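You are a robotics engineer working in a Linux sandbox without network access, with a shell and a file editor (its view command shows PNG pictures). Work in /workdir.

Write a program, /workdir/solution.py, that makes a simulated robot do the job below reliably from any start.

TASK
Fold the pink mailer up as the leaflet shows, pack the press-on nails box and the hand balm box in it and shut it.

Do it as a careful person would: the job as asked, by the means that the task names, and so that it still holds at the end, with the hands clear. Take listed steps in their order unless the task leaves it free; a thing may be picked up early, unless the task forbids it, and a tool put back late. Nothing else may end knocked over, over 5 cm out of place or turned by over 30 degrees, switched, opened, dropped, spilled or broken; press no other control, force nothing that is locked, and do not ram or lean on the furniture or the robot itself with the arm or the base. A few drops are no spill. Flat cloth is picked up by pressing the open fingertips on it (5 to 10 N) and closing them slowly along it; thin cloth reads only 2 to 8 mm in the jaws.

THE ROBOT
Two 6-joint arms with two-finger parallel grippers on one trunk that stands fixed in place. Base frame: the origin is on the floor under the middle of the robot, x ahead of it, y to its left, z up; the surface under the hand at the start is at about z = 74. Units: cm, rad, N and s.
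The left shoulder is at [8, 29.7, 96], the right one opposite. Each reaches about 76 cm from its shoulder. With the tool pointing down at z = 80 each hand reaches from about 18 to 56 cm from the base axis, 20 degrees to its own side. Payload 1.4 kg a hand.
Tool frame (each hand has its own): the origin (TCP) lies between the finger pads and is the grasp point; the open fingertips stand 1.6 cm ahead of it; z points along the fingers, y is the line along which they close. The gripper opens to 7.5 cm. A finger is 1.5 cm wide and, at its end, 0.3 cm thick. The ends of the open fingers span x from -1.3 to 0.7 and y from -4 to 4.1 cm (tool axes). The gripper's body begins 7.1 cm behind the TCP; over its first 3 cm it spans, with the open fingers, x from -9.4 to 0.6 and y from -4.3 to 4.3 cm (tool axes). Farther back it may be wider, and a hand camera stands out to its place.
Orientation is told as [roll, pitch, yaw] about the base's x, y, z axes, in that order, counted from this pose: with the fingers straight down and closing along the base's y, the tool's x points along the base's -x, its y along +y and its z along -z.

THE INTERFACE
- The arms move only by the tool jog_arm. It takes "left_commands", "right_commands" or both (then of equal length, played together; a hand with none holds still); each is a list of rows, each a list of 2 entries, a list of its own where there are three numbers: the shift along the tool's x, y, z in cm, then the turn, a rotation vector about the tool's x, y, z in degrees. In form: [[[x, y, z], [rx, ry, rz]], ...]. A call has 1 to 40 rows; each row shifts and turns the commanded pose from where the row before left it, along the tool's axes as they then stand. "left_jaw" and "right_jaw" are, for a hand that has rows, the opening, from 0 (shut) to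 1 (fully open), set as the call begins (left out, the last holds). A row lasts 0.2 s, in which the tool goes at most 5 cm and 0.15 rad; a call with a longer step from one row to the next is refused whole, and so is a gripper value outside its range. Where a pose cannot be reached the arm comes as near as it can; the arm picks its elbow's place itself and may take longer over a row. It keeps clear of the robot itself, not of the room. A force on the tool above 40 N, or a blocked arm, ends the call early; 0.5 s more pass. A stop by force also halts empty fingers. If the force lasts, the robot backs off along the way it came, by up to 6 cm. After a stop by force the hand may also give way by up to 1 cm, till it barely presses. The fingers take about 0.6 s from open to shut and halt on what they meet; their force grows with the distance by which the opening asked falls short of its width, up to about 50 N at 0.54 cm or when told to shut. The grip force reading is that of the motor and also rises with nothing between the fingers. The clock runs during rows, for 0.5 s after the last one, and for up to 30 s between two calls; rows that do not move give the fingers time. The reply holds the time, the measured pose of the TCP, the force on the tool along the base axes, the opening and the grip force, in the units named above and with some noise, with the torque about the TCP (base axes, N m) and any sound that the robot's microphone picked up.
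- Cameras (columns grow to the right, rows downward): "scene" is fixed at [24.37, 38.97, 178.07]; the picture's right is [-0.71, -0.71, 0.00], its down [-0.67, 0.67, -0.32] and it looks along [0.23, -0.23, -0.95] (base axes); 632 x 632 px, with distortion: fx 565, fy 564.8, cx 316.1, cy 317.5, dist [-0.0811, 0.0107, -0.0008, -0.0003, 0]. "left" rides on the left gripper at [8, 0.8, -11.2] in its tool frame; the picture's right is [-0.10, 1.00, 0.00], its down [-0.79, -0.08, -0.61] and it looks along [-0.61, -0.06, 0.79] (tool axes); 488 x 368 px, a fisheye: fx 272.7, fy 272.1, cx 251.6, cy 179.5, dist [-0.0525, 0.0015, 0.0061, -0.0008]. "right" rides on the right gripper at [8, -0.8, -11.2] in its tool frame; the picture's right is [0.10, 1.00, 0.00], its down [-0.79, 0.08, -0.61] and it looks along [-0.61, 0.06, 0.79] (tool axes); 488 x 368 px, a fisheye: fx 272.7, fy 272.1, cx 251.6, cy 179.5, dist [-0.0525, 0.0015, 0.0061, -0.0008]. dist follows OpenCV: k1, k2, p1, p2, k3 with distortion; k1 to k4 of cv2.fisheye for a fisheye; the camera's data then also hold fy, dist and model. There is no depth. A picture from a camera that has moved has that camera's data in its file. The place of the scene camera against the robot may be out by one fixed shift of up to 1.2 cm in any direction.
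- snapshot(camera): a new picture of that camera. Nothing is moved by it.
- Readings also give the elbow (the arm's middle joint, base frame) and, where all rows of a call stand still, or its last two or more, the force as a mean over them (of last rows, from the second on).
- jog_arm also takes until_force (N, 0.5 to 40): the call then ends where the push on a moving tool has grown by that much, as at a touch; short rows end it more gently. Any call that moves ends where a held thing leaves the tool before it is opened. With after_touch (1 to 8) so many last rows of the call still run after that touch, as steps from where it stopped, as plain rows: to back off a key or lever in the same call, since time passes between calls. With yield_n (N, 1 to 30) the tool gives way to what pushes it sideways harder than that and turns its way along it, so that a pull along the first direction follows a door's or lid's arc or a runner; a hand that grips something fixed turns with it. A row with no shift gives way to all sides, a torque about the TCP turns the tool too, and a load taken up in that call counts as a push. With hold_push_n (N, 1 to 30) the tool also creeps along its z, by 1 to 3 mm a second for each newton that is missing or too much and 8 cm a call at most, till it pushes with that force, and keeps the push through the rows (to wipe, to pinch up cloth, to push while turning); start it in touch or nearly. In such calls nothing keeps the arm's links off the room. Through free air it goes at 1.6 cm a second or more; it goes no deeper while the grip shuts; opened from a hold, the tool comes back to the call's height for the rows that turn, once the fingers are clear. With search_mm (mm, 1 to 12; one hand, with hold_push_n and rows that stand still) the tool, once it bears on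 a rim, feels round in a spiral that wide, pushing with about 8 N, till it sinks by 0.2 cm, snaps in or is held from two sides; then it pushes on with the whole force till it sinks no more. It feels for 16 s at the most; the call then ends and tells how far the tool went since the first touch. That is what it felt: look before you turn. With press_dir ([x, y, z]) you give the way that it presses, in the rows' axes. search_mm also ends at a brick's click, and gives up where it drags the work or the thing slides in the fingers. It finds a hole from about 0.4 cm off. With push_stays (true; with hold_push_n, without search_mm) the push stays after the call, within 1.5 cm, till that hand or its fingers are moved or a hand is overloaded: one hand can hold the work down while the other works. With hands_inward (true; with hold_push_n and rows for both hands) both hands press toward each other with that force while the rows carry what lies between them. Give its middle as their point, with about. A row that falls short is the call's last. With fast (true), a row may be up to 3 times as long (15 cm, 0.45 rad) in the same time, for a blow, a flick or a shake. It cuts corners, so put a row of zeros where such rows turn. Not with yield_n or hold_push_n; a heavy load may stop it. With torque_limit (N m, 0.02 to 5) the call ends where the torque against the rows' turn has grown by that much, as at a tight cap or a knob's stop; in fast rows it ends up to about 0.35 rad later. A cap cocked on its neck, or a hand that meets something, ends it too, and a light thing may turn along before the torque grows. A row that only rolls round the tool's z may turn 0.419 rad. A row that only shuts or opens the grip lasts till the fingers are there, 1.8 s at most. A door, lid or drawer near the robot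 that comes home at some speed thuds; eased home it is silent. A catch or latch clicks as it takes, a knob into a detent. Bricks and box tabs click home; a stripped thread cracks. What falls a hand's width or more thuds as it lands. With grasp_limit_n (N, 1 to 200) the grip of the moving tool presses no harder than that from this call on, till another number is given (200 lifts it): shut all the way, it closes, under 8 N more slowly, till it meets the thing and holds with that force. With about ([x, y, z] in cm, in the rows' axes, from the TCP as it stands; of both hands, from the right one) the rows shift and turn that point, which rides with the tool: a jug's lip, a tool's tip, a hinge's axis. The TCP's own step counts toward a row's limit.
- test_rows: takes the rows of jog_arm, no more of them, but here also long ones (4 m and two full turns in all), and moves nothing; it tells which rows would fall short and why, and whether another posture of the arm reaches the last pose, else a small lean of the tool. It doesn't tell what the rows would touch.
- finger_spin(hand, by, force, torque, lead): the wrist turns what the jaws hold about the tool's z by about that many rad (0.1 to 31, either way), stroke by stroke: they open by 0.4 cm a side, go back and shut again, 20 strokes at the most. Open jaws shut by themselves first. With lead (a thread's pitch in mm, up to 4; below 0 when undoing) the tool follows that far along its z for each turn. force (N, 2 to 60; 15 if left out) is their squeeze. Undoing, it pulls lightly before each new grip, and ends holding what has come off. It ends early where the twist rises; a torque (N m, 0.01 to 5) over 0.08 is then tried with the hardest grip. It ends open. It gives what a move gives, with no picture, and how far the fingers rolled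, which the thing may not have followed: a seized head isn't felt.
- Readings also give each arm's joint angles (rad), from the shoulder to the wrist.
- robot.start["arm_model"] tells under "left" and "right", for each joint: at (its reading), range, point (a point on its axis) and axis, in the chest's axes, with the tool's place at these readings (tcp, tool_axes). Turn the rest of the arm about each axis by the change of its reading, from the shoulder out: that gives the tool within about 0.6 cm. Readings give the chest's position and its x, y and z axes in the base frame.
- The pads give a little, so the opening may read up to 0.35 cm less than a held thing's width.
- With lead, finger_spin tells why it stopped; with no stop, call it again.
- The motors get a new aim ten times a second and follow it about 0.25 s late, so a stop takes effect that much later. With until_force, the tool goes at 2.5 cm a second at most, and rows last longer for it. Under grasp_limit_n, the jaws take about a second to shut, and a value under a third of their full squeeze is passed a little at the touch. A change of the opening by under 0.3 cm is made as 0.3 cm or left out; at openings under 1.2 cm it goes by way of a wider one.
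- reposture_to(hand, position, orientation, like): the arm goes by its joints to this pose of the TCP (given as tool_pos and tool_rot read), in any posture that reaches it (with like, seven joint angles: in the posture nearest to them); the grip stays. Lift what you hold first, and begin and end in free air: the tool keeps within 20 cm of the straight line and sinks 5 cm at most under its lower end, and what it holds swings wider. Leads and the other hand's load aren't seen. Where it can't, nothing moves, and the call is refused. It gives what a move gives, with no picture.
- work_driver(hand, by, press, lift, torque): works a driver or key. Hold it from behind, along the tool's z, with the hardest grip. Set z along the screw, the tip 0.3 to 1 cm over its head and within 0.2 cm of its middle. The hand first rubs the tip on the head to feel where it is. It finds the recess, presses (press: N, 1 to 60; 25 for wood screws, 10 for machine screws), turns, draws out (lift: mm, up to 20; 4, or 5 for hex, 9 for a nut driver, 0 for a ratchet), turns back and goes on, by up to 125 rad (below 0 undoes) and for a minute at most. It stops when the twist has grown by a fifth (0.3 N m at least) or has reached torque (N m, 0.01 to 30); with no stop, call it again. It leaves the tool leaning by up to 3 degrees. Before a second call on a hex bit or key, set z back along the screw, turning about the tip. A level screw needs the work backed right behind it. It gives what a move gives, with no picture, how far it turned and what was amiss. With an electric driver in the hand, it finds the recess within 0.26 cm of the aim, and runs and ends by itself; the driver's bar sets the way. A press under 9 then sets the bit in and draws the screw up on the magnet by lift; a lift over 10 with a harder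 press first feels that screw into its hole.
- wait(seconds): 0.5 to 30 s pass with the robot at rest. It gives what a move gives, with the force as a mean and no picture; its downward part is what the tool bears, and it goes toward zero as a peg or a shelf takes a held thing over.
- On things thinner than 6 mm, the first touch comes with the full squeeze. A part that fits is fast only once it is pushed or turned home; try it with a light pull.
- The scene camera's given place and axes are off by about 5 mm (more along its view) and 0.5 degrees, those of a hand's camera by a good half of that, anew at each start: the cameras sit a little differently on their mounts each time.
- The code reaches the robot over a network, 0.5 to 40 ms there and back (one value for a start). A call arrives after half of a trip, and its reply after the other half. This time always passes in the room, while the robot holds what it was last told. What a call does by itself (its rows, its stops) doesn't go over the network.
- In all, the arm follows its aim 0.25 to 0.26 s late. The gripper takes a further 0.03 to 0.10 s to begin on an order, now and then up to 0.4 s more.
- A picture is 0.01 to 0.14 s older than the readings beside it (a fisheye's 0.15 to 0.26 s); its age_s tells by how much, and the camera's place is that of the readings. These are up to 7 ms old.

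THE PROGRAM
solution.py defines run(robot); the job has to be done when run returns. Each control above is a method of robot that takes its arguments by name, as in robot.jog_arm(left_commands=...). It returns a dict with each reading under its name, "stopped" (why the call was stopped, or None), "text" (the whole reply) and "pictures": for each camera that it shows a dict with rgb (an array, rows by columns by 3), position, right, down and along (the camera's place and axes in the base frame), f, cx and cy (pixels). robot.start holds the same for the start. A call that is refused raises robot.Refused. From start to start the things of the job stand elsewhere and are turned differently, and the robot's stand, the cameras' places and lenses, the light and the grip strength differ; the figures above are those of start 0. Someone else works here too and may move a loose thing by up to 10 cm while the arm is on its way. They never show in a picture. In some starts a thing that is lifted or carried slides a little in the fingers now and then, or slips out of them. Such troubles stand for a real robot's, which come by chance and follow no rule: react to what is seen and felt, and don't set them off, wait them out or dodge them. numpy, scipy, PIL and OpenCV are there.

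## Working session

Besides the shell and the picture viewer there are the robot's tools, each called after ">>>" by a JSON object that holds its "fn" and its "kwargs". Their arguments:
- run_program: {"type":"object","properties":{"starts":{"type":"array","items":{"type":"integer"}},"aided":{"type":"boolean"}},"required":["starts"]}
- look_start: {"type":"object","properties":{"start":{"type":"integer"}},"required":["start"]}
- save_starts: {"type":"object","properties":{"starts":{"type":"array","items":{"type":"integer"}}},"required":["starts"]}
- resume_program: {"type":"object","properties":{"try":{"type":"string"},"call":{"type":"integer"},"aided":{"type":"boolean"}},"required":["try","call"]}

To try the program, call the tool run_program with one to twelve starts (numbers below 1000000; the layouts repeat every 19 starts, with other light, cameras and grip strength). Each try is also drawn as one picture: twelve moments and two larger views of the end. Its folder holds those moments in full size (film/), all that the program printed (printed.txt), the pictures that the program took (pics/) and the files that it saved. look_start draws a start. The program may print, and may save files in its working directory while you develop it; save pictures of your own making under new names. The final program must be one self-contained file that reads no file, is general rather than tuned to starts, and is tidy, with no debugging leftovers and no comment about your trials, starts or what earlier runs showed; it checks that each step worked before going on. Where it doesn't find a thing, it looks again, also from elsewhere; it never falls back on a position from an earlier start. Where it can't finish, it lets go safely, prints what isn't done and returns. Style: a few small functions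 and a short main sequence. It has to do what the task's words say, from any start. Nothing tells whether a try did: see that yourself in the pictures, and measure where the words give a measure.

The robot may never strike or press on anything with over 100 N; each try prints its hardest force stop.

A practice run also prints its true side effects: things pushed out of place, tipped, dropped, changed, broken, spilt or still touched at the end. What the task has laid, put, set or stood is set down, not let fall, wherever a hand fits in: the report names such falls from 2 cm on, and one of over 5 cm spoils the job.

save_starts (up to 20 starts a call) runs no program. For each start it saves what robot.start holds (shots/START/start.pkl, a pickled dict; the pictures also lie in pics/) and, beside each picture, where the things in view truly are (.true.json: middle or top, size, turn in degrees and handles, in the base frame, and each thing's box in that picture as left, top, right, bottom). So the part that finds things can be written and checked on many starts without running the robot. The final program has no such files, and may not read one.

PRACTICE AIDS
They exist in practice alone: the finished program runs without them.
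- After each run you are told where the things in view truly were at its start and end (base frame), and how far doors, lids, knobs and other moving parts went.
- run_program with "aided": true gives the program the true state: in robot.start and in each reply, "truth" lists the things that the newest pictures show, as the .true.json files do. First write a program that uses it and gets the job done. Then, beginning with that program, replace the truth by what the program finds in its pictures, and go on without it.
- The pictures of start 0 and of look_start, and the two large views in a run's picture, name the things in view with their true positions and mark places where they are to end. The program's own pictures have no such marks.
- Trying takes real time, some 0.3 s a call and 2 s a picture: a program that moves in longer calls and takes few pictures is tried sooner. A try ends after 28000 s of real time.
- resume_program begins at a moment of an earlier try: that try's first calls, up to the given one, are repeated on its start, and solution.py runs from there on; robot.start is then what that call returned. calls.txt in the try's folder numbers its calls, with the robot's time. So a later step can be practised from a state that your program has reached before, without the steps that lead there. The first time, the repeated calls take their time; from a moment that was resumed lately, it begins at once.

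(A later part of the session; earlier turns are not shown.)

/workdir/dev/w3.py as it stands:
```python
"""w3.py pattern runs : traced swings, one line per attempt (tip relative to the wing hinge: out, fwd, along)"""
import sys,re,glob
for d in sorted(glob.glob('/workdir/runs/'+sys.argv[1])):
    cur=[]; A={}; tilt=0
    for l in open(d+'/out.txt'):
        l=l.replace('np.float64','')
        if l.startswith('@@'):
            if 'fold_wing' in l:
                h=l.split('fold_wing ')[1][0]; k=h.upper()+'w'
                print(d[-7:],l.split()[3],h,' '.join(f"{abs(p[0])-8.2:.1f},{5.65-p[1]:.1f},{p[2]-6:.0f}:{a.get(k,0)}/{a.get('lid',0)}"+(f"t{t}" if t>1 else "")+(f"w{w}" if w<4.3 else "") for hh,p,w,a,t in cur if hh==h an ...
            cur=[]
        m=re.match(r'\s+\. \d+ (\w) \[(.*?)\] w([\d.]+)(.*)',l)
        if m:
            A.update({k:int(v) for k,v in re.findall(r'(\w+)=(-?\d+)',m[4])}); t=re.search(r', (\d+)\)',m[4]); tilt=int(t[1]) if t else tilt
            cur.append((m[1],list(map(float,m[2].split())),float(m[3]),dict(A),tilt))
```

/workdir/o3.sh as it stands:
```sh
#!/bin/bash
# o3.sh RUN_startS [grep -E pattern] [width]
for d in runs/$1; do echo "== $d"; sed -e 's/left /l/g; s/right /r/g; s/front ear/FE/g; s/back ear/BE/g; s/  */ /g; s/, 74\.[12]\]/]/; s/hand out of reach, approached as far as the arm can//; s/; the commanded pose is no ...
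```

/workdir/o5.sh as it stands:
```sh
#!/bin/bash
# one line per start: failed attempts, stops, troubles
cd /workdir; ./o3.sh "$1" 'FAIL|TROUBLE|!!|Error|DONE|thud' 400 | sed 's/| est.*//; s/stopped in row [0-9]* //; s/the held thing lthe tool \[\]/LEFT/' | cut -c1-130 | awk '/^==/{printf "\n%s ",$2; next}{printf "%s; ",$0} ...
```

>>> {"fn": "run_program", "kwargs": {"starts": [6,5,11,13,18,2,4,9], "aided": true}}

```text
start 6: the program ran to its end; ended at 441 s after 353 calls; force stops 1, the hardest at 46 N; side effects: none; picture: runs/069_start6/film.png
truly, at the start (base frame, cm): pink mailer middle [26.3, 16.2, 74.1], turned -90.0 degrees; press-on nails box middle [53.8, -13.5, 75.6], turned 135.0 degrees; pink mailer inside top [26.7, 16.2, 74.3], turned -90.0 degrees; hand balm box middle [47.2, -20.0, 75.6], turned 135.0 degrees; guest towel middle [23.6, -39.0, 76.1], its own corners [[19.2, -34.2, 74.3], [25.2, -40.5, 74.6], [31.5, -49.0, 74.6], [28.8, -28.4, 74.5]], 35% lying open; pink mailer back wall middle [34.9, 16.2, 74.1], turned to -0.0 degrees (shut 90.0, open 0.0); pink mailer right back ear middle [34.7, 4.7, 74.1], turned to 0.0 degrees (shut 90.0, open 0.0); pink mailer right outer wall middle [26.3, 4.0, 74.1], turned to -0.0 degrees (shut 90.0, open 0.0); pink mailer front wall middle [17.8, 16.2, 74.1], turned to 0.0 degrees (shut 90.0, open 0.0); pink mailer lid middle [43.2, 16.2, 74.1], turned to -0.0 degrees (shut 90.0, open 0.0); pink mailer right wall top middle [26.3, 0.7, 74.1], turned to 0.0 degrees (shut 90.0, open 0.0); pink mailer left back ear middle [34.7, 27.7, 74.1], turned to 0.0 degrees (shut 90.0, open 0.0); pink mailer left outer wall middle [26.3, 28.5, 74.1], turned to -0.0 degrees (shut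 90.0, open 0.0); pink mailer right front ear middle [17.9, 4.7, 74.1], turned to -0.0 degrees (shut 90.0, open 0.0); pink mailer right lid wing middle [43.4, 5.9, 74.1], turned to 0.0 degrees (shut 90.0, open 0.0); pink mailer right inner wall middle [26.3, -2.5, 74.1], turned to 0.0 degrees (shut 90.0, open 0.0)
truly, at the end (base frame, cm): pink mailer middle [38.1, 10.0, 74.2], turned -87.0 degrees; press-on nails box middle [53.8, -13.5, 75.6], turned 135.0 degrees; hand balm box middle [47.2, -20.0, 75.6], turned 135.0 degrees; pink mailer left inner wall middle [37.6, 20.3, 80.4], turned to 63.0 degrees (shut 90.0, open 0.0); pink mailer right front ear middle [35.5, 0.9, 76.9], turned to 91.0 degrees (shut 90.0, open 0.0); pink mailer left front ear middle [34.5, 18.8, 76.9], turned to 89.7 degrees (shut 90.0, open 0.0); pink mailer left wall top middle [37.4, 23.0, 79.0], turned to 43.3 degrees (shut 90.0, open 0.0); pink mailer left outer wall middle [37.5, 21.1, 76.4], turned to 50.3 degrees (shut 90.0, open 0.0); pink mailer right outer wall middle [38.7, -2.3, 74.2], turned to 0.4 degrees (shut 90.0, open 0.0); pink mailer front wall middle [32.5, 9.7, 77.0], turned to 91.3 degrees (shut 90.0, open 0.0); pink mailer left back ear middle [43.9, 19.3, 77.8], turned to 88.1 degrees (shut 90.0, open 0.0); pink mailer right back ear middle [44.8, 1.3, 77.8], turned to 90.9 degrees (shut 90.0, open 0.0); pink mailer right wall top middle [38.9, -5.5, 74.2], turned to 1.3 degrees (shut 90.0, open 0.0); pink mailer right inner wall middle [39.1, -8.6, 74.9], turned to 11.3 degrees (shut 90.0, open 0.0); pink mailer back wall middle [46.0, 10.4, 76.0], turned to 38.6 degrees (shut 90.0, open 0.0); pink mailer left lid wing middle [52.1, 21.0, 81.3], turned to -0.0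 degrees (shut 90.0, open 0.0)
truly, parts that move: pink mailer back wall turns from 90 (shut) to 0 (open) degrees: -0 at the start, -0.1 to 82.9 on the way, 38.6 at the end; pink mailer right back ear turns from 90 (shut) to 0 (open) degrees: 0 at the start, 0 to 172 on the way, 90.9 at the end; pink mailer right outer wall turns from 90 (shut) to 0 (open) degrees: -0 at the start, -0.4 to 1.3 on the way, 0.4 at the end; pink mailer front wall turns from 90 (shut) to 0 (open) degrees: 0 at the start, 0 to 160.5 on the way, 91.3 at the end; pink mailer lid turns from 90 (shut) to 0 (open) degrees: -0 at the start, -0 to 0.1 on the way, -0 at the end; pink mailer right wall top turns from 90 (shut) to 0 (open) degrees: 0 at the start, 0 to 7.7 on the way, 1.3 at the end; pink mailer left back ear turns from 90 (shut) to 0 (open) degrees: 0 at the start, 0 to 172 on the way, 88.1 at the end; pink mailer left outer wall turns from 90 (shut) to 0 (open) degrees: -0 at the start, -0.1 to 91.2 on the way, 50.3 at the end

start 5: the program ran to its end; ended at 498 s after 428 calls; force stops 1, the hardest at 40 N; side effects: none; picture: runs/069_start5/film.png
truly, at the start (base frame, cm): pink mailer middle [22.4, 12.5, 74.1], turned -80.0 degrees; press-on nails box middle [55.6, -18.8, 75.6], turned -180.0 degrees; pink mailer inside top [22.8, 12.6, 74.3], turned -80.0 degrees; hand balm box middle [55.7, -28.1, 75.6], turned -180.0 degrees; pink mailer back wall middle [30.9, 14.1, 74.1], turned to -0.0 degrees (shut 90.0, open 0.0); pink mailer right back ear middle [32.7, 2.7, 74.1], turned to 0.0 degrees (shut 90.0, open 0.0); pink mailer lid middle [39.1, 15.5, 74.1], turned to -0.0 degrees (shut 90.0, open 0.0); pink mailer right lid wing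 middle [41.0, 5.4, 74.1], turned to 0.0 degrees (shut 90.0, open 0.0); guest towel middle [23.6, -44.0, 76.1], its own corners [[19.2, -39.2, 74.3], [25.2, -45.5, 74.6], [31.5, -54.0, 74.6], [28.8, -33.4, 74.5]], 35% lying open; pink mailer right outer wall middle [24.6, 0.5, 74.1], turned to -0.0 degrees (shut 90.0, open 0.0); pink mailer right wall top middle [25.2, -2.7, 74.1], turned to 0.0 degrees (shut 90.0, open 0.0); pink mailer left back ear middle [28.7, 25.3, 74.1], turned to 0.0 degrees (shut 90.0, open 0.0); pink mailer tuck flap middle [47.0, 17.0, 74.1], turned to -0.0 degrees (shut 90.0, open 0.0); pink mailer left lid wing middle [37.4, 25.7, 74.1], turned to 0.0 degrees (shut 90.0, open 0.0); pink mailer right inner wall middle [25.7, -5.8, 74.1], turned to 0.0 degrees (shut 90.0, open 0.0); pink mailer front wall middle [14.0, 11.0, 74.1], turned to 0.0 degrees (shut 90.0, open 0.0)
truly, at the end (base frame, cm): pink mailer middle [39.7, 7.3, 74.1], turned -92.0 degrees; press-on nails box middle [55.6, -18.8, 75.6], turned -180.0 degrees; hand balm box middle [55.7, -28.1, 75.6], turned -180.0 degrees; pink mailer right front ear middle [36.0, -1.1, 77.0], turned to 100.6 degrees (shut 90.0, open 0.0); pink mailer front wall middle [33.9, 7.5, 77.0], turned to 87.4 degrees (shut 90.0, open 0.0); pink mailer right outer wall middle [39.2, -4.9, 74.2], turned to 0.4 degrees (shut 90.0, open 0.0); pink mailer right back ear middle [45.1, -1.4, 77.8], turned to 100.5 degrees (shut 90.0, open 0.0); pink mailer right wall top middle [39.1, -8.2, 74.2], turned to 0.8 degrees (shut 90.0, open 0.0); pink mailer right inner wall middle [39.0, -11.3, 74.8], turned to 10.5 degrees (shut 90.0, open 0.0); pink mailer left inner wall middle [40.2, 20.5, 82.2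], turned to 14.3 degrees (shut 90.0, open 0.0); pink mailer back wall middle [47.3, 7.0, 76.3], turned to 46.9 degrees (shut 90.0, open 0.0); pink mailer left wall top middle [40.2, 20.3, 79.1], turned to 22.5 degrees (shut 90.0, open 0.0); pink mailer left front ear middle [36.7, 16.0, 77.0], turned to 99.8 degrees (shut 90.0, open 0.0); pink mailer right lid wing middle [53.0, -3.6, 82.2], turned to 1.2 degrees (shut 90.0, open 0.0); pink mailer left outer wall middle [40.2, 18.4, 76.4], turned to 51.8 degrees (shut 90.0, open 0.0); pink mailer lid middle [53.3, 6.8, 82.1], turned to -4.0 degrees (shut 90.0, open 0.0)
truly, parts that move: pink mailer back wall turns from 90 (shut) to 0 (open) degrees: -0 at the start, -0.5 to 92.4 on the way, 46.9 at the end; pink mailer right back ear turns from 90 (shut) to 0 (open) degrees: 0 at the start, 0 to 172 on the way, 100.5 at the end; pink mailer lid turns from 90 (shut) to 0 (open) degrees: -0 at the start, -4.8 to 0.2 on the way, -4 at the end; pink mailer right lid wing turns from 90 (shut) to 0 (open) degrees: 0 at the start, 0 to 2.1 on the way, 1.2 at the end; pink mailer right outer wall turns from 90 (shut) to 0 (open) degrees: -0 at the start, -0.1 to 2.5 on the way, 0.4 at the end; pink mailer right wall top turns from 90 (shut) to 0 (open) degrees: 0 at the start, 0 to 9.7 on the way, 0.8 at the end; pink mailer left back ear turns from 90 (shut) to 0 (open) degrees: 0 at the start, 0 to 172 on the way, 100.6 at the end; pink mailer tuck flap turns from 90 (shut) to 0 (open) degrees: -0 at the start, -0 to -0 on the way, 0 at the end

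start 11: the program ran to its end; ended at 435 s after 358 calls; force stops 0; side effects: none; picture: runs/069_start11/film.png
truly, at the start (base frame, cm): pink mailer middle [29.3, 7.1, 74.1], turned -67.0 degrees; press-on nails box middle [42.4, -19.4, 75.6], turned -154.0 degrees; pink mailer inside top [29.7, 7.3, 74.3], turned -67.0 degrees; hand balm box middle [46.5, -27.8, 75.6], turned -154.0 degrees; guest towel middle [23.6, -49.0, 76.1], its own corners [[19.2, -44.2, 74.3], [25.2, -50.5, 74.6], [31.5, -59.0, 74.6], [28.8, -38.4, 74.5]], 35% lying open; pink mailer front wall middle [21.5, 3.8, 74.1], turned to 0.0 degrees (shut 90.0, open 0.0); pink mailer left outer wall middle [24.5, 18.4, 74.1], turned to -0.0 degrees (shut 90.0, open 0.0); pink mailer back wall middle [37.2, 10.5, 74.1], turned to -0.0 degrees (shut 90.0, open 0.0); pink mailer left front ear middle [17.0, 14.4, 74.1], turned to -0.0 degrees (shut 90.0, open 0.0); pink mailer right front ear middle [26.1, -6.7, 74.1], turned to -0.0 degrees (shut 90.0, open 0.0); pink mailer right outer wall middle [34.1, -4.1, 74.1], turned to -0.0 degrees (shut 90.0, open 0.0); pink mailer left wall top middle [23.2, 21.4, 74.1], turned to 0.0 degrees (shut 90.0, open 0.0); pink mailer left back ear middle [32.5, 21.0, 74.1], turned to 0.0 degrees (shut 90.0, open 0.0); pink mailer right wall top middle [35.4, -7.1, 74.1], turned to 0.0 degrees (shut 90.0, open 0.0); pink mailer right back ear middle [41.6, -0.1, 74.1], turned to 0.0 degrees (shut 90.0, open 0.0); pink mailer left inner wall middle [21.9, 24.3, 74.1], turned to 0.0 degrees (shut 90.0, open 0.0)
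truly, at the end (base frame, cm): pink mailer middle [37.1, 13.6, 74.1], turned -86.0 degrees; press-on nails box middle [42.4, -19.4, 75.6], turned -154.0 degrees; hand balm box middle [46.5, -27.8, 75.6], turned -154.0 degrees; pink mailer left inner wall middle [36.4, 24.0, 80.4], turned to 75.3 degrees (shut 90.0, open 0.0); pink mailer right front ear middle [34.5, 4.4, 76.9], turned to 90.0 degrees (shut 90.0, open 0.0); pink mailer left front ear middle [33.4, 22.4, 76.9], turned to 89.4 degrees (shut 90.0, open 0.0); pink mailer left wall top middle [36.3, 26.6, 79.0], turned to 32.2 degrees (shut 90.0, open 0.0); pink mailer left outer wall middle [36.4, 24.8, 76.4], turned to 50.7 degrees (shut 90.0, open 0.0); pink mailer front wall middle [31.5, 13.2, 77.0], turned to 89.5 degrees (shut 90.0, open 0.0); pink mailer right outer wall middle [37.9, 1.4, 74.2], turned to 0.2 degrees (shut 90.0, open 0.0); pink mailer left back ear middle [42.5, 23.0, 77.9], turned to 89.4 degrees (shut 90.0, open 0.0); pink mailer right back ear middle [43.7, 5.0, 77.9], turned to 89.8 degrees (shut 90.0, open 0.0); pink mailer right wall top middle [38.1, -1.8, 74.2], turned to 2.0 degrees (shut 90.0, open 0.0); pink mailer right inner wall middle [38.3, -4.9, 74.8], turned to 10.8 degrees (shut 90.0, open 0.0); pink mailer back wall middle [44.9, 14.1, 76.1], turned to 43.0 degrees (shut 90.0, open 0.0); pink mailer left lid wing middle [50.4, 24.8, 81.9], turned to 0.0 degrees (shut 90.0, open 0.0)
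truly, parts that move: pink mailer front wall turns from 90 (shut) to 0 (open) degrees: 0 at the start, 0 to 161.1 on the way, 89.5 at the end; pink mailer left outer wall turns from 90 (shut) to 0 (open) degrees: -0 at the start, -0.1 to 90.7 on the way, 50.7 at the end; pink mailer back wall turns from 90 (shut) to 0 (open) degrees: -0 at the start, -0 to 87.5 on the way, 43 at the end; pink mailer left front ear turns from 90 (shut) to 0 (open) degrees: -0 at the start, -78.6 to 172 on the way, 89.4 at the end; pink mailer right front ear turns from 90 (shut) to 0 (open) degrees: -0 at the start, -78.6 to 172 on the way, 90 at the end; pink mailer right outer wall turns from 90 (shut) to 0 (open) degrees: -0 at the start, -0.3 to 0.7 on the way, 0.2 at the end; pink mailer left wall top turns from 90 (shut) to 0 (open) degrees: 0 at the start, -0.4 to 60.6 on the way, 32.2 at the end; pink mailer left back ear turns from 90 (shut) to 0 (open) degrees: 0 at the start, 0 to 172 on the way, 89.4 at the end

start 13: the program ran to its end; ended at 630 s after 582 calls; force stops 0; side effects: none; picture: runs/069_start13/film.png
truly, at the start (base frame, cm): pink mailer middle [25.3, 19.0, 74.1], turned -73.0 degrees; press-on nails box middle [43.3, -13.6, 75.6], turned -115.0 degrees; pink mailer inside top [25.6, 19.1, 74.3], turned -73.0 degrees; hand balm box middle [51.8, -17.5, 75.6], turned -115.0 degrees; guest towel middle [23.6, -44.0, 76.1], its own corners [[19.2, -39.2, 74.3], [25.2, -45.5, 74.6], [31.5, -54.0, 74.6], [28.8, -33.4, 74.5]], 35% lying open; pink mailer back wall middle [33.5, 21.5, 74.1], turned to -0.0 degrees (shut 90.0, open 0.0); pink mailer right outer wall middle [28.8, 7.3, 74.1], turned to -0.0 degrees (shut 90.0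, open 0.0); pink mailer right back ear middle [36.6, 10.4, 74.1], turned to 0.0 degrees (shut 90.0, open 0.0); pink mailer right wall top middle [29.7, 4.2, 74.1], turned to 0.0 degrees (shut 90.0, open 0.0); pink mailer front wall middle [17.1, 16.5, 74.1], turned to 0.0 degrees (shut 90.0, open 0.0); pink mailer right front ear middle [20.5, 5.6, 74.1], turned to -0.0 degrees (shut 90.0, open 0.0); pink mailer right inner wall middle [30.7, 1.1, 74.1], turned to 0.0 degrees (shut 90.0, open 0.0); pink mailer lid middle [41.5, 23.9, 74.1], turned to -0.0 degrees (shut 90.0, open 0.0); pink mailer right lid wing middle [44.6, 14.0, 74.1], turned to 0.0 degrees (shut 90.0, open 0.0); pink mailer left back ear middle [30.0, 32.4, 74.1], turned to 0.0 degrees (shut 90.0, open 0.0); pink mailer left outer wall middle [21.7, 30.7, 74.1], turned to -0.0 degrees (shut 90.0, open 0.0)
truly, at the end (base frame, cm): pink mailer middle [34.2, 13.3, 74.1], turned -91.0 degrees; press-on nails box middle [34.3, 14.2, 75.1], turned -90.0 degrees; pink mailer inside top [34.6, 13.3, 74.3], turned -91.0 degrees; hand balm box middle [34.6, 14.9, 76.8], turned -90.0 degrees; pink mailer right lid wing middle [39.6, 2.9, 85.5], turned to 0.5 degrees (shut 90.0, open 0.0); pink mailer left lid wing middle [39.1, 23.4, 85.5], turned to 20.3 degrees (shut 90.0, open 0.0); pink mailer right wall top middle [34.1, 4.3, 80.0], turned to 80.9 degrees (shut 90.0, open 0.0); pink mailer left wall top middle [34.3, 22.3, 80.0], turned to 81.9 degrees (shut 90.0, open 0.0); pink mailer right outer wall middle [34.1, 3.9, 77.1], turned to 89.6 degrees (shut 90.0, open 0.0); pink mailer right inner wall middle [34.1, 4.6, 77.2], turned to 98.3 degrees (shut 90.0, open 0.0); pink mailer left outer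 wall middle [34.3, 22.6, 77.1], turned to 89.6 degrees (shut 90.0, open 0.0); pink mailer left inner wall middle [34.3, 21.9, 77.2], turned to 97.3 degrees (shut 90.0, open 0.0); pink mailer tuck flap middle [39.5, 13.2, 93.5], turned to 0.8 degrees (shut 90.0, open 0.0); pink mailer lid middle [39.7, 13.2, 85.4], turned to 0.8 degrees (shut 90.0, open 0.0); pink mailer front wall middle [28.5, 13.3, 77.0], turned to 89.8 degrees (shut 90.0, open 0.0); pink mailer back wall middle [39.8, 13.2, 77.1], turned to 90.3 degrees (shut 90.0, open 0.0)
truly, parts that move: pink mailer back wall turns from 90 (shut) to 0 (open) degrees: -0 at the start, -0 to 91.3 on the way, 90.3 at the end; pink mailer right outer wall turns from 90 (shut) to 0 (open) degrees: -0 at the start, -0.1 to 90.7 on the way, 89.6 at the end; pink mailer right back ear turns from 90 (shut) to 0 (open) degrees: 0 at the start, 0 to 172 on the way, 89.5 at the end; pink mailer right wall top turns from 90 (shut) to 0 (open) degrees: 0 at the start, 0 to 99 on the way, 80.9 at the end; pink mailer front wall turns from 90 (shut) to 0 (open) degrees: 0 at the start, 0 to 159.4 on the way, 89.8 at the end; pink mailer right front ear turns from 90 (shut) to 0 (open) degrees: -0 at the start, -72.9 to 172 on the way, 89.5 at the end; pink mailer right inner wall turns from 90 (shut) to 0 (open) degrees: 0 at the start, 0 to 109.7 on the way, 98.3 at the end; pink mailer lid turns from 90 (shut) to 0 (open) degrees: -0 at the start, -5.3 to 9.7 on the way, 0.8 at the end

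start 18: the program ran to its end; ended at 791 s after 742 calls; force stops 0; side effects: none; picture: runs/069_start18/film.png
truly, at the start (base frame, cm): pink mailer middle [27.5, 16.4, 74.1], turned -116.0 degrees; press-on nails box middle [45.8, -12.5, 75.6], turned -135.0 degrees; pink mailer inside top [27.9, 16.2, 74.3], turned -116.0 degrees; hand balm box middle [52.4, -19.1, 75.6], turned -135.0 degrees; pink mailer back wall middle [35.2, 12.6, 74.1], turned to -0.0 degrees (shut 90.0, open 0.0); pink mailer left back ear middle [40.1, 23.0, 74.1], turned to 0.0 degrees (shut 90.0, open 0.0); pink mailer lid middle [42.8, 8.9, 74.1], turned to -0.0 degrees (shut 90.0, open 0.0); pink mailer left lid wing middle [47.4, 18.1, 74.1], turned to 0.0 degrees (shut 90.0, open 0.0); pink mailer left outer wall middle [32.9, 27.4, 74.1], turned to -0.0 degrees (shut 90.0, open 0.0); guest towel middle [28.6, -39.0, 76.1], its own corners [[24.2, -34.2, 74.3], [30.2, -40.5, 74.6], [36.5, -49.0, 74.6], [33.8, -28.4, 74.5]], 35% lying open; pink mailer left wall top middle [34.3, 30.3, 74.1], turned to 0.0 degrees (shut 90.0, open 0.0); pink mailer right back ear middle [30.1, 2.3, 74.1], turned to 0.0 degrees (shut 90.0, open 0.0); pink mailer left inner wall middle [35.7, 33.1, 74.1], turned to 0.0 degrees (shut 90.0, open 0.0); pink mailer front wall middle [19.9, 20.1, 74.1], turned to 0.0 degrees (shut 90.0, open 0.0); pink mailer right lid wing middle [38.3, -0.4, 74.1], turned to 0.0 degrees (shut 90.0, open 0.0); pink mailer tuck flap middle [50.0, 5.4, 74.1], turned to -0.0 degrees (shut 90.0, open 0.0)
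truly, at the end (base frame, cm): pink mailer middle [36.5, 15.1, 74.1], turned -83.0 degrees; press-on nails box middle [36.3, 15.7, 75.1], turned -84.0 degrees; pink mailer inside top [36.9, 15.2, 74.3], turned -83.0 degrees; hand balm box middle [36.5, 16.2, 76.8], turned -82.0 degrees; pink mailer right lid wing middle [42.8, 5.5, 85.5], turned to 14.6 degrees (shut 90.0, open 0.0); pink mailer left lid wing middle [39.1, 23.3, 85.5], turned to 100.0 degrees (shut 90.0, open 0.0); pink mailer right wall top middle [37.6, 6.2, 80.0], turned to 80.5 degrees (shut 90.0, open 0.0); pink mailer left wall top middle [35.4, 24.1, 80.0], turned to 80.9 degrees (shut 90.0, open 0.0); pink mailer right outer wall middle [37.6, 5.8, 77.1], turned to 89.6 degrees (shut 90.0, open 0.0); pink mailer right inner wall middle [37.5, 6.5, 77.2], turned to 98.7 degrees (shut 90.0, open 0.0); pink mailer left outer wall middle [35.4, 24.4, 77.1], turned to 89.6 degrees (shut 90.0, open 0.0); pink mailer left inner wall middle [35.5, 23.7, 77.2], turned to 98.3 degrees (shut 90.0, open 0.0); pink mailer tuck flap middle [42.0, 15.8, 93.5], turned to 1.1 degrees (shut 90.0, open 0.0); pink mailer lid middle [42.1, 15.8, 85.4], turned to 0.5 degrees (shut 90.0, open 0.0); pink mailer front wall middle [30.9, 14.4, 77.0], turned to 90.1 degrees (shut 90.0, open 0.0); order board middle [49.0, -15.7, 74.4], turned -135.0 degrees
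truly, parts that move: pink mailer back wall turns from 90 (shut) to 0 (open) degrees: -0 at the start, -0.1 to 91.3 on the way, 89.7 at the end; pink mailer left back ear turns from 90 (shut) to 0 (open) degrees: 0 at the start, 0 to 172 on the way, 89.5 at the end; pink mailer lid turns from 90 (shut) to 0 (open) degrees: -0 at the start, -7.7 to 10.3 on the way, 0.5 at the end; pink mailer left lid wing turns from 90 (shut) to 0 (open) degrees: 0 at the start, 0 to 172 on the way, 100 at the end; pink mailer left outer wall turns from 90 (shut) to 0 (open) degrees: -0 at the start, -0.2 to 90.7 on the way, 89.6 at the end; pink mailer left wall top turns from 90 (shut) to 0 (open) degrees: 0 at the start, 0 to 98.5 on the way, 80.9 at the end; pink mailer right back ear turns from 90 (shut) to 0 (open) degrees: 0 at the start, 0 to 172 on the way, 89.5 at the end; pink mailer left inner wall turns from 90 (shut) to 0 (open) degrees: 0 at the start, 0 to 106.5 on the way, 98.3 at the end

start 2: the program ran to its end; ended at 463 s after 380 calls; force stops 0; side effects: none; picture: runs/069_start2/film.png
truly, at the start (base frame, cm): pink mailer middle [41.9, 27.5, 74.1], turned -104.0 degrees; press-on nails box middle [47.8, -6.7, 75.6], turned 169.0 degrees; pink mailer inside top [42.2, 27.4, 74.3], turned -104.0 degrees; hand balm box middle [46.1, -15.8, 75.6], turned 169.0 degrees; guest towel middle [33.6, -34.0, 76.1], its own corners [[29.2, -29.2, 74.3], [35.2, -35.5, 74.6], [41.5, -44.0, 74.6], [38.8, -23.4, 74.5]], 35% lying open; pink mailer right front ear middle [31.0, 18.3, 74.1], turned to -0.0 degrees (shut 90.0, open 0.0); pink mailer front wall middle [33.6, 29.5, 74.1], turned to 0.0 degrees (shut 90.0, open 0.0); pink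 mailer right outer wall middle [39.0, 15.6, 74.1], turned to -0.0 degrees (shut 90.0, open 0.0); pink mailer right wall top middle [38.2, 12.4, 74.1], turned to 0.0 degrees (shut 90.0, open 0.0); pink mailer right inner wall middle [37.5, 9.3, 74.1], turned to 0.0 degrees (shut 90.0, open 0.0); pink mailer right back ear middle [47.4, 14.3, 74.1], turned to 0.0 degrees (shut 90.0, open 0.0); pink mailer back wall middle [50.2, 25.5, 74.1], turned to -0.0 degrees (shut 90.0, open 0.0); pink mailer left front ear middle [36.4, 40.6, 74.1], turned to -0.0 degrees (shut 90.0, open 0.0); pink mailer left outer wall middle [44.7, 39.4, 74.1], turned to -0.0 degrees (shut 90.0, open 0.0); pink mailer left wall top middle [45.5, 42.5, 74.1], turned to 0.0 degrees (shut 90.0, open 0.0); pink mailer left back ear middle [52.7, 36.7, 74.1], turned to 0.0 degrees (shut 90.0, open 0.0)
truly, at the end (base frame, cm): pink mailer middle [39.1, 18.2, 74.2], turned -87.0 degrees; press-on nails box middle [47.8, -6.7, 75.6], turned 169.0 degrees; pink mailer inside top [39.5, 18.2, 74.3], turned -87.0 degrees; hand balm box middle [46.1, -15.8, 75.6], turned 169.0 degrees; pink mailer left inner wall middle [38.6, 28.6, 80.4], turned to 75.7 degrees (shut 90.0, open 0.0); pink mailer right front ear middle [36.5, 9.1, 76.9], turned to 90.6 degrees (shut 90.0, open 0.0); pink mailer left front ear middle [35.5, 27.0, 76.9], turned to 89.1 degrees (shut 90.0, open 0.0); pink mailer left wall top middle [38.5, 31.2, 79.0], turned to 31.9 degrees (shut 90.0, open 0.0); pink mailer left outer wall middle [38.6, 29.3, 76.4], turned to 50.5 degrees (shut 90.0, open 0.0); pink mailer right outer wall middle [39.8, 5.9, 74.2], turned to 0.6 degrees (shut 90.0, open 0.0); pink mailer front wall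 middle [33.5, 17.9, 77.0], turned to 90.4 degrees (shut 90.0, open 0.0); pink mailer right back ear middle [45.6, 9.5, 77.9], turned to 90.5 degrees (shut 90.0, open 0.0); pink mailer right wall top middle [40.0, 2.7, 74.2], turned to 1.8 degrees (shut 90.0, open 0.0); pink mailer left back ear middle [44.6, 27.5, 77.9], turned to 89.3 degrees (shut 90.0, open 0.0); pink mailer right inner wall middle [40.1, -0.4, 75.0], turned to 13.5 degrees (shut 90.0, open 0.0); pink mailer back wall middle [46.9, 18.6, 76.2], turned to 43.4 degrees (shut 90.0, open 0.0)
truly, parts that move: pink mailer right front ear turns from 90 (shut) to 0 (open) degrees: -0 at the start, -72.9 to 172 on the way, 90.6 at the end; pink mailer front wall turns from 90 (shut) to 0 (open) degrees: 0 at the start, 0 to 159.4 on the way, 90.4 at the end; pink mailer right outer wall turns from 90 (shut) to 0 (open) degrees: -0 at the start, -0.1 to 1.8 on the way, 0.6 at the end; pink mailer right wall top turns from 90 (shut) to 0 (open) degrees: 0 at the start, -0.1 to 5 on the way, 1.8 at the end; pink mailer right inner wall turns from 90 (shut) to 0 (open) degrees: 0 at the start, 0 to 38.3 on the way, 13.5 at the end; pink mailer right back ear turns from 90 (shut) to 0 (open) degrees: 0 at the start, 0 to 172 on the way, 90.5 at the end; pink mailer back wall turns from 90 (shut) to 0 (open) degrees: -0 at the start, -0.1 to 87.5 on the way, 43.4 at the end; pink mailer left front ear turns from 90 (shut) to 0 (open) degrees: -0 at the start, -72.9 to 172 on the way, 89.1 at the end

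start 4: the program ran to its end; ended at 656 s after 620 calls; force stops 0; side effects: none; picture: runs/069_start4/film.png
truly, at the start (base frame, cm): pink mailer middle [41.3, 6.8, 74.1], turned -120.0 degrees; press-on nails box middle [57.3, -21.1, 75.6], turned -113.0 degrees; pink mailer inside top [41.7, 6.6, 74.3], turned -120.0 degrees; hand balm box middle [65.9, -24.7, 75.6], turned -113.0 degrees; pink mailer front wall middle [33.9, 11.1, 74.1], turned to 0.0 degrees (shut 90.0, open 0.0); pink mailer right front ear middle [28.3, 1.1, 74.1], turned to -0.0 degrees (shut 90.0, open 0.0); pink mailer right inner wall middle [31.9, -9.3, 74.1], turned to 0.0 degrees (shut 90.0, open 0.0); pink mailer left front ear middle [39.8, 21.0, 74.1], turned to -0.0 degrees (shut 90.0, open 0.0); pink mailer right outer wall middle [35.2, -3.8, 74.1], turned to -0.0 degrees (shut 90.0, open 0.0); pink mailer right wall top middle [33.5, -6.6, 74.1], turned to 0.0 degrees (shut 90.0, open 0.0); pink mailer left outer wall middle [47.5, 17.4, 74.1], turned to -0.0 degrees (shut 90.0, open 0.0); pink mailer back wall middle [48.7, 2.5, 74.1], turned to -0.0 degrees (shut 90.0, open 0.0); pink mailer right back ear middle [42.8, -7.3, 74.1], turned to 0.0 degrees (shut 90.0, open 0.0); pink mailer left wall top middle [49.1, 20.2, 74.1], turned to 0.0 degrees (shut 90.0, open 0.0); pink mailer right lid wing middle [50.9, -10.7, 74.1], turned to 0.0 degrees (shut 90.0, open 0.0); pink mailer left back ear middle [54.4, 12.5, 74.1], turned to 0.0 degrees (shut 90.0, open 0.0)
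truly, at the end (base frame, cm): pink mailer middle [37.1, 13.2, 74.1], turned -92.0 degrees; press-on nails box middle [37.0, 13.9, 75.1], turned -92.0 degrees; pink mailer inside top [37.5, 13.2, 74.3], turned -92.0 degrees; hand balm box middle [37.2, 13.3, 76.8], turned -92.0 degrees; pink mailer left lid wing middle [42.1, 23.1, 85.5], turned to 23.4 degrees (shut 90.0, open 0.0); pink mailer left wall top middle [37.4, 22.2, 80.0], turned to 80.9 degrees (shut 90.0, open 0.0); pink mailer right lid wing middle [42.2, 2.6, 85.5], turned to 0.7 degrees (shut 90.0, open 0.0); pink mailer right wall top middle [36.7, 4.2, 80.0], turned to 81.7 degrees (shut 90.0, open 0.0); pink mailer left outer wall middle [37.4, 22.5, 77.1], turned to 89.6 degrees (shut 90.0, open 0.0); pink mailer left inner wall middle [37.4, 21.8, 77.2], turned to 98.3 degrees (shut 90.0, open 0.0); pink mailer right outer wall middle [36.7, 3.8, 77.1], turned to 89.6 degrees (shut 90.0, open 0.0); pink mailer right inner wall middle [36.8, 4.5, 77.2], turned to 97.6 degrees (shut 90.0, open 0.0); pink mailer tuck flap middle [42.3, 13.0, 93.5], turned to 1.0 degrees (shut 90.0, open 0.0); pink mailer lid middle [42.6, 13.0, 85.4], turned to 1.4 degrees (shut 90.0, open 0.0); pink mailer front wall middle [31.4, 13.4, 77.0], turned to 89.9 degrees (shut 90.0, open 0.0); pink mailer back wall middle [42.7, 13.0, 77.1], turned to 90.0 degrees (shut 90.0, open 0.0)
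truly, parts that move: pink mailer front wall turns from 90 (shut) to 0 (open) degrees: 0 at the start, 0 to 160.2 on the way, 89.9 at the end; pink mailer right front ear turns from 90 (shut) to 0 (open) degrees: -0 at the start, -75.5 to 172 on the way, 89.5 at the end; pink mailer right inner wall turns from 90 (shut) to 0 (open) degrees: 0 at the start, 0 to 104.5 on the way, 97.6 at the end; pink mailer left front ear turns from 90 (shut) to 0 (open) degrees: -0 at the start, -75.5 to 172 on the way, 89.5 at the end; pink mailer right outer wall turns from 90 (shut) to 0 (open) degrees: -0 at the start, -0.4 to 90.6 on the way, 89.6 at the end; pink mailer right wall top turns from 90 (shut) to 0 (open) degrees: 0 at the start, -0.3 to 98.1 on the way, 81.7 at the end; pink mailer left outer wall turns from 90 (shut) to 0 (open) degrees: -0 at the start, -0.1 to 90.7 on the way, 89.6 at the end; pink mailer back wall turns from 90 (shut) to 0 (open) degrees: -0 at the start, -0.1 to 91.3 on the way, 90 at the end

start 9: the program ran to its end; ended at 404 s after 317 calls; force stops 1, the hardest at 40 N; side effects: none; picture: runs/069_start9/film.png
truly, at the start (base frame, cm): pink mailer middle [29.8, 18.8, 74.1], turned -108.0 degrees; press-on nails box middle [41.9, -17.1, 75.6], turned -66.0 degrees; pink mailer inside top [30.2, 18.6, 74.3], turned -108.0 degrees; hand balm box middle [50.5, -13.4, 75.6], turned -66.0 degrees; pink mailer left back ear middle [41.4, 27.0, 74.1], turned to 0.0 degrees (shut 90.0, open 0.0); pink mailer left outer wall middle [33.7, 30.4, 74.1], turned to -0.0 degrees (shut 90.0, open 0.0); pink mailer back wall middle [37.9, 16.1, 74.1], turned to -0.0 degrees (shut 90.0, open 0.0); guest towel middle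 [28.6, -39.0, 76.1], its own corners [[24.2, -34.2, 74.3], [30.2, -40.5, 74.6], [36.5, -49.0, 74.6], [33.8, -28.4, 74.5]], 35% lying open; pink mailer left wall top middle [34.7, 33.5, 74.1], turned to 0.0 degrees (shut 90.0, open 0.0); pink mailer left inner wall middle [35.7, 36.5, 74.1], turned to 0.0 degrees (shut 90.0, open 0.0); pink mailer left lid wing middle [49.2, 23.2, 74.1], turned to 0.0 degrees (shut 90.0, open 0.0); pink mailer left front ear middle [25.4, 32.3, 74.1], turned to -0.0 degrees (shut 90.0, open 0.0); pink mailer front wall middle [21.7, 21.5, 74.1], turned to 0.0 degrees (shut 90.0, open 0.0); pink mailer lid middle [45.9, 13.4, 74.1], turned to -0.0 degrees (shut 90.0, open 0.0); pink mailer right back ear middle [34.2, 5.2, 74.1], turned to 0.0 degrees (shut 90.0, open 0.0); pink mailer right outer wall middle [26.0, 7.1, 74.1], turned to -0.0 degrees (shut 90.0, open 0.0)
truly, at the end (base frame, cm): pink mailer middle [34.0, 15.5, 74.2], turned -93.0 degrees; press-on nails box middle [41.9, -17.1, 75.6], turned -66.0 degrees; pink mailer inside top [34.4, 15.5, 74.3], turned -93.0 degrees; hand balm box middle [50.5, -13.4, 75.6], turned -66.0 degrees; pink mailer left inner wall middle [34.9, 34.1, 74.7], turned to 11.9 degrees (shut 90.0, open 0.0); pink mailer left front ear middle [26.2, 27.4, 74.2], turned to 0.0 degrees (shut 90.0, open 0.0); pink mailer left wall top middle [34.8, 30.9, 74.2], turned to -0.6 degrees (shut 90.0, open 0.0); pink mailer right inner wall middle [33.0, -3.1, 74.8], turned to 13.0 degrees (shut 90.0, open 0.0); pink mailer right front ear middle [25.0, 4.4, 74.2], turned to 0.1 degrees (shut 90.0, open 0.0); pink mailer left outer wall middle [34.6, 27.7, 74.2], turned to 0.1 degrees (shut 90.0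, open 0.0); pink mailer right wall top middle [33.2, 0.0, 74.2], turned to 0.2 degrees (shut 90.0, open 0.0); pink mailer right outer wall middle [33.3, 3.2, 74.2], turned to 0.0 degrees (shut 90.0, open 0.0); pink mailer left back ear middle [43.0, 26.3, 75.1], turned to 22.4 degrees (shut 90.0, open 0.0); pink mailer right back ear middle [41.8, 3.7, 74.8], turned to 14.7 degrees (shut 90.0, open 0.0); pink mailer front wall middle [25.5, 15.9, 74.2], turned to 0.0 degrees (shut 90.0, open 0.0); order board middle [46.1, -15.3, 74.4], turned -66.0 degrees
truly, parts that move: pink mailer left back ear turns from 90 (shut) to 0 (open) degrees: 0 at the start, 0 to 48.4 on the way, 22.4 at the end; pink mailer left outer wall turns from 90 (shut) to 0 (open) degrees: -0 at the start, -0.1 to 0.1 on the way, 0.1 at the end; pink mailer back wall turns from 90 (shut) to 0 (open) degrees: -0 at the start, -0 to 0.1 on the way, -0 at the end; pink mailer left wall top turns from 90 (shut) to 0 (open) degrees: 0 at the start, -0.7 to 2.3 on the way, -0.6 at the end; pink mailer left inner wall turns from 90 (shut) to 0 (open) degrees: 0 at the start, 0 to 39.8 on the way, 11.9 at the end; pink mailer left lid wing turns from 90 (shut) to 0 (open) degrees: 0 at the start, 0 to 0.1 on the way, 0.1 at the end; pink mailer left front ear turns from 90 (shut) to 0 (open) degrees: -0 at the start, -0 to -0 on the way, 0 at the end; pink mailer front wall turns from 90 (shut) to 0 (open) degrees: 0 at the start, 0 to 5.9 on the way, 0 at the end
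```

```bash
cd /workdir; ./o5.sh '069*'; for d in runs/069*; do echo $d; grep -h '~' $d/out.txt | cut -c1-230; done
```

```text
069_start11 !! call 34 (lhand): LEFT; 42 rBE; 63 linner; 92 front; 245 raise_back; !! call 271 None [('l', "row 2 (row 2: the arm would meet the robot's body; short by 0.4 cm and 0.017 rad)")]; !! call 273 None [('l', "row 1 (row 1: the arm would meet the robot's body; short by 0.9 cm and 0.052 rad)")]; TROUBLE the lwall's tabs would not click home; 
069_start13 65 front; 217 raise_back; 461 fold_wing l; 500 fold_wing l; 537 fold_wing l; 576 fold_wing l; TROUBLE the lwing would not fold in; 
069_start18 45 rinner; 82 lBE; 103 front; 116 front; 129 front; 142 front; 155 front; 308 raise_back; 331 raise_back; 619 fold_wing r; 658 fold_wing r; 697 fold_wing r; 736 fold_wing r; TROUBLE the rwing would not fold in; 
069_start2 41 rBE; 54 rBE; 75 linner; 104 front; 117 front; 269 raise_back; TROUBLE the lwall's tabs would not click home; 
069_start4 65 front; 78 front; 91 front; 244 raise_back; 424 pack green; 497 fold_wing l; 538 fold_wing l; 577 fold_wing l; 614 fold_wing l; TROUBLE the lwing would not fold in; 
069_start5 65 front; !! call 71 (lhand): LEFT; 79 front; 92 front; 248 raise_back;  ~0.2,5.2/51: 91 10 20 ~0.0,5.0/51: 91 13 23 ~-0.2,4.5/57: 91 18 27 ~-0.7,3.8/61: 91 37 28 ~-0.7,5.2/34: 91 42 25314 FA; !! call 320 (rhand): the force on the tool passed its limit at 40 N [];  ~0.0,5.5/50: 91 34 22 ~-0.0,5.1/50: 91 36 25 ~0.0,4.5/55: 91 38 27 ~0.0,4.0/59: 91 38 29 ~-0.4,5.4/33: 92 41 29341 FAI;  ~0.3,5.2/50: 91 37 23 ~0.2,5.1/50: 91 37 24 ~0.3,4.5/55: 91 38 28 ~0.3,4.1/59: 91 39 29 ~-0.4,5.5/33: 92 42 29368 FAIL;  ~-0.0,5.2/50: 91 38 23 ~-0.0,5.1/50: 91 38 24 ~0.0,4.5/55: 91 39 27 ~0.1,4.0/60: 91 39 28 ~-0.5,5.4/33: 92 42 28395 FA;  ~0.0,5.4/51: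 91 35 21 ~-0.0,5.2/51: 91 36 23 ~0.0,4.5/55: 91 39 27 ~0.0,4.0/59: 91 40 28 ~-0.5,5.4/32: 92 43 28422 FAI; TROUBLE the lwall would not fold; 
069_start6 61 linner; 90 front; 242 raise_back; !! call 256 (lhand): the force on the tool passed its limit at 46 N []; TROUBLE the lwall's tabs would not click home; 
069_start9 45 rinner; 58 rinner; 95 lBE; 116 front; !! call 122 (lhand): the force on the tool passed its limit at 40 N []; 154 fold_front; 194 front; 207 front; 220 front; 233 front; 246 front; 259 front; 272 front; 285 front; 298 front; 311 front; TROUBLE the front panel would not lift; 
runs/069_start11
 ~-0.1,5.5/51: 91 13 41 ~-0.2,5.3/51: 91 13 45 ~-0.1,4.0/54: 91 18 66 ~0.0,2.7/56: 90 17 106 ~-0.1,2.5/27: 89 14 126 ~-0.0,2.4/1: 90 14 135 ~-0.3,1.2/-1: 90 56 123
runs/069_start13
 ~0.4,5.2/50: 91 20 24 ~0.1,4.9/50: 91 29 26 ~-0.3,4.0/55: 91 50 26 ~-0.1,2.5/56: 90 91 27 ~-0.3,2.9/29: 91 98 28 ~-0.2,2.7/2: 90 99 46 ~-0.5,1.4/1: 90 76 105
 ~0.2,5.3/50: 91 24 24 ~0.2,5.1/50: 91 26 24 ~-0.3,4.3/55: 91 43 25 ~0.0,2.7/56: 87 90 25 ~-0.4,3.2/30: 91 90 32 ~-0.3,3.2/1: 90 99 42 ~-0.3,2.3/1: 90 85 78
 ~-0.5,1.8/0: 90 70 110
runs/069_start18
 ~-0.1,5.6/50: 91 15 34 ~-0.3,5.2/50: 91 20 37 ~-0.4,4.0/54: 91 43 40 ~-0.1,2.4/54: 90 97 27 ~-0.4,2.6/28: 90 98 36 ~-0.4,2.5/2: 90 98 48 ~-0.7,1.5/0: 90 74 106
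 ~0.5,4.9/49: 91 20 27 ~0.1,4.8/50: 91 23 31 ~-0.4,4.1/54: 91 39 31 ~-0.2,2.5/56: 87 87 32 ~-0.5,2.6/29: 90 98 38 ~-0.3,2.4/2: 90 99 50 ~-0.5,1.5/0: 90 74 107
runs/069_start2
 ~-0.4,5.6/51: 91 12 36 ~-0.6,5.2/51: 91 14 43 ~-0.6,4.3/55: 91 20 55 ~-0.4,2.7/56: 90 20 102 ~-0.6,2.6/28: 87 16 121 ~-0.4,2.4/2: 90 16 136 ~-0.7,1.3/-0: 90 57 123
runs/069_start4
 ~0.2,5.3/50: 91 21 28 ~-0.0,5.0/50: 91 27 30 ~-0.3,3.8/55: 91 54 30 ~-0.2,2.3/56: 91 98 25 ~-0.3,2.5/28: 91 99 35 ~-0.1,2.3/2: 90 99 47 ~-0.5,1.3/0: 90 69 111
 ~0.2,5.2/50: 91 16 31 ~0.2,5.1/50: 91 17 32 ~-0.5,4.3/55: 91 38 33 ~-0.4,2.6/56: 86 88 36 ~-0.6,2.6/29: 89 98 39 ~-0.4,2.6/2: 89 98 50 ~-0.7,1.6/1: 90 76 104
runs/069_start5
 ~0.2,5.2/51: 91 10 20 ~0.0,5.0/51: 91 13 23 ~-0.2,4.5/57: 91 18 27 ~-0.7,3.8/61: 91 37 28 ~-0.7,5.2/34: 91 42 25@@ 314 t=393.6 FAIL fold_side left  | est 39.6 8.5 -94.4 RF=99 Lt=0 Li=14 Lo=42 LF=99 B=87 | true ([41.2, 5.8, 74.1],
 ~0.0,5.5/50: 91 34 22 ~-0.0,5.1/50: 91 36 25 ~0.0,4.5/55: 91 38 27 ~0.0,4.0/59: 91 38 29 ~-0.4,5.4/33: 92 41 29@@ 341 t=418.7 FAIL fold_side left  | est 38.6 8.7 -88.2 Lt=0 RF=99 Li=14 Lo=42 LF=99 B=87 | true ([40.3, 7.1, 74.1], 
 ~0.3,5.2/50: 91 37 23 ~0.2,5.1/50: 91 37 24 ~0.3,4.5/55: 91 38 28 ~0.3,4.1/59: 91 39 29 ~-0.4,5.5/33: 92 42 29@@ 368 t=443.0 FAIL fold_side left  | est 38.5 8.5 -88.1 Lt=0 RF=99 Li=14 Lo=42 LF=99 B=87 | true ([40.3, 7.2, 74.1], -
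 ~-0.0,5.2/50: 91 38 23 ~-0.0,5.1/50: 91 38 24 ~0.0,4.5/55: 91 39 27 ~0.1,4.0/60: 91 39 28 ~-0.5,5.4/33: 92 42 28@@ 395 t=467.3 FAIL fold_side left  | est 38.4 8.8 -87.2 Lt=0 RF=99 Li=14 Lo=42 LF=99 B=87 | true ([40.2, 7.2, 74.1],
 ~0.0,5.4/51: 91 35 21 ~-0.0,5.2/51: 91 36 23 ~0.0,4.5/55: 91 39 27 ~0.0,4.0/59: 91 40 28 ~-0.5,5.4/32: 92 43 28@@ 422 t=491.4 FAIL fold_side left  | est 38.7 8.4 -88.0 Lt=0 RF=99 Li=14 Lo=42 LF=99 B=87 | true ([40.4, 6.9, 74.1], 
runs/069_start6
 ~1.0,4.8/48: 91 18 27 ~0.8,4.7/48: 91 27 28 ~0.2,3.8/53: 91 59 28 ~-0.1,2.7/56: 91 82 35 ~-0.3,2.9/28: 91 82 53 ~-0.2,2.5/1: 91 81 69 ~-0.4,1.1/-0: 90 69 111
runs/069_start9
```

```bash
cd /workdir/dev; python3 w3.py '069*' | cut -c1-330
```

```text
start13 FAIL l 3.0,2.0,2:29/7t2 2.1,2.9,3:53/4t2 1.1,2.6,5:67/4t2 0.4,1.2,5:61/4t2 0.3,1.4,5:57/8 -0.1,1.6,5:57/10 -0.9,0.6,5:57/6 -0.9,0.7,5:57/6 -1.3,0.8,5:59/6 -1.7,-0.3,5:43/2w0.0
start13 FAIL l 2.5,4.2,2:58/2 1.0,4.9,3:38/2 0.6,4.6,3:38/2 -0.1,4.2,5:38/2 -0.3,4.0,5:38/2 -1.5,2.4,5:36/0 -2.3,0.9,5:26/-2 -2.3,0.2,5:7/1w0.25
start13 FAIL l 2.5,4.1,2:57/1 1.3,4.6,3:71/-3 1.0,4.2,3:75/-5 -0.1,4.1,5:34/0 -1.3,2.4,5:34/0 -2.1,1.0,5:27/0 -2.2,0.2,5:8/0w0.27
start13 FAIL l 2.6,4.0,2:56/2 1.5,4.6,2:69/-2 1.2,4.1,3:73/-5 0.1,4.2,5:33/0 -0.1,3.8,5:33/0 -1.4,2.4,5:33/0 -2.1,0.9,6:25/0 -2.1,0.2,5:7/0w0.24
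start18 ok l 2.8,1.8,2:23/9t2 2.7,1.9,2:26/9t2 2.7,2.3,2:33/9t2 2.0,3.0,2:57/7t2 0.2,3.3,5:96/0 -1.1,2.5,5:120/-3 -2.0,1.0,5:142/-6 -2.1,0.4,5:172/1w0.58
start18 FAIL r 2.4,1.8,2:34/3 2.9,3.1,2:41/3 1.9,4.1,2:58/1 1.8,4.0,2:61/-2 1.7,4.0,3:66/-4 0.6,4.2,3:80/-4 0.5,3.9,4:82/-8 0.6,3.6,5:77/-8 -1.8,1.4,7:38/-2 -2.2,2.1,6:33/-2 -2.0,2.6,5:33/-2 -2.9,0.6,6:24/-2 -3.0,0.6,6:24/-2 -2.9,0.1,5:2/1w0.22
start18 FAIL r 2.6,4.1,2:36/1 2.2,4.4,2:26/1 0.6,4.2,3:26/1 -0.5,4.0,5:26/1 -0.7,3.8,5:26/1 -1.7,2.7,5:26/1 -2.5,0.9,5:16/1 -2.9,0.1,6:2/1w0.22
start18 FAIL r 2.5,4.0,1:50/1 2.0,4.5,2:25/1 0.9,4.5,3:25/1 -0.5,4.2,5:25/1 -2.0,2.5,6:25/1 -1.9,2.7,5:25/1 -2.7,0.9,5:15/-1 -3.0,0.1,5:2/-1w0.25
start18 FAIL r 2.5,3.9,1:51/1 2.2,4.5,2:25/1 0.8,4.5,3:25/1 -0.6,4.2,5:25/1 -1.9,2.5,6:25/1 -1.9,2.7,5:25/1 -2.5,1.1,5:15/-1 -2.8,0.1,5:1/-1w0.25
_start4 FAIL l 2.6,2.0,2:30/8t2 1.9,2.9,2:54/5t2 1.0,1.8,5:45/5t2 1.0,2.2,5:45/10t2 1.0,2.4,4:47/11t2 0.5,1.9,5:54/8t2 0.4,1.9,5:54/8t2 0.1,1.9,5:58/8t2 -1.0,1.0,5:62/8 -1.1,1.1,5:66/8 -1.9,-0.4,5:34/4w0.0
_start4 FAIL l 2.5,3.8,2:56/1 1.4,4.1,2:72/-2 1.3,4.0,2:75/-4t2 0.4,4.2,4:87/-6 0.1,4.2,4:91/-6 -0.7,2.6,6:67/-6 -2.4,0.6,6:33/-2 -2.8,1.1,5:33/-2 -2.5,0.2,5:9/1w0.27
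_start4 FAIL l 2.3,4.2,2:60/1 1.2,4.6,2:74/-3 0.9,4.5,3:78/-3 0.1,4.4,4:63/-1 -0.3,3.8,5:39/-1 -1.7,2.5,5:39/-1 -2.5,1.1,5:30/-1 -2.5,0.4,5:9/2w0.26
_start4 FAIL l 2.1,4.2,2:62/2 1.1,4.8,2:75/-3 0.8,4.5,3:78/-5 -0.4,4.2,5:36/0 -1.7,2.9,5:36/0 -2.5,1.0,5:28/0 -2.5,0.2,5:9/2w0.26
```

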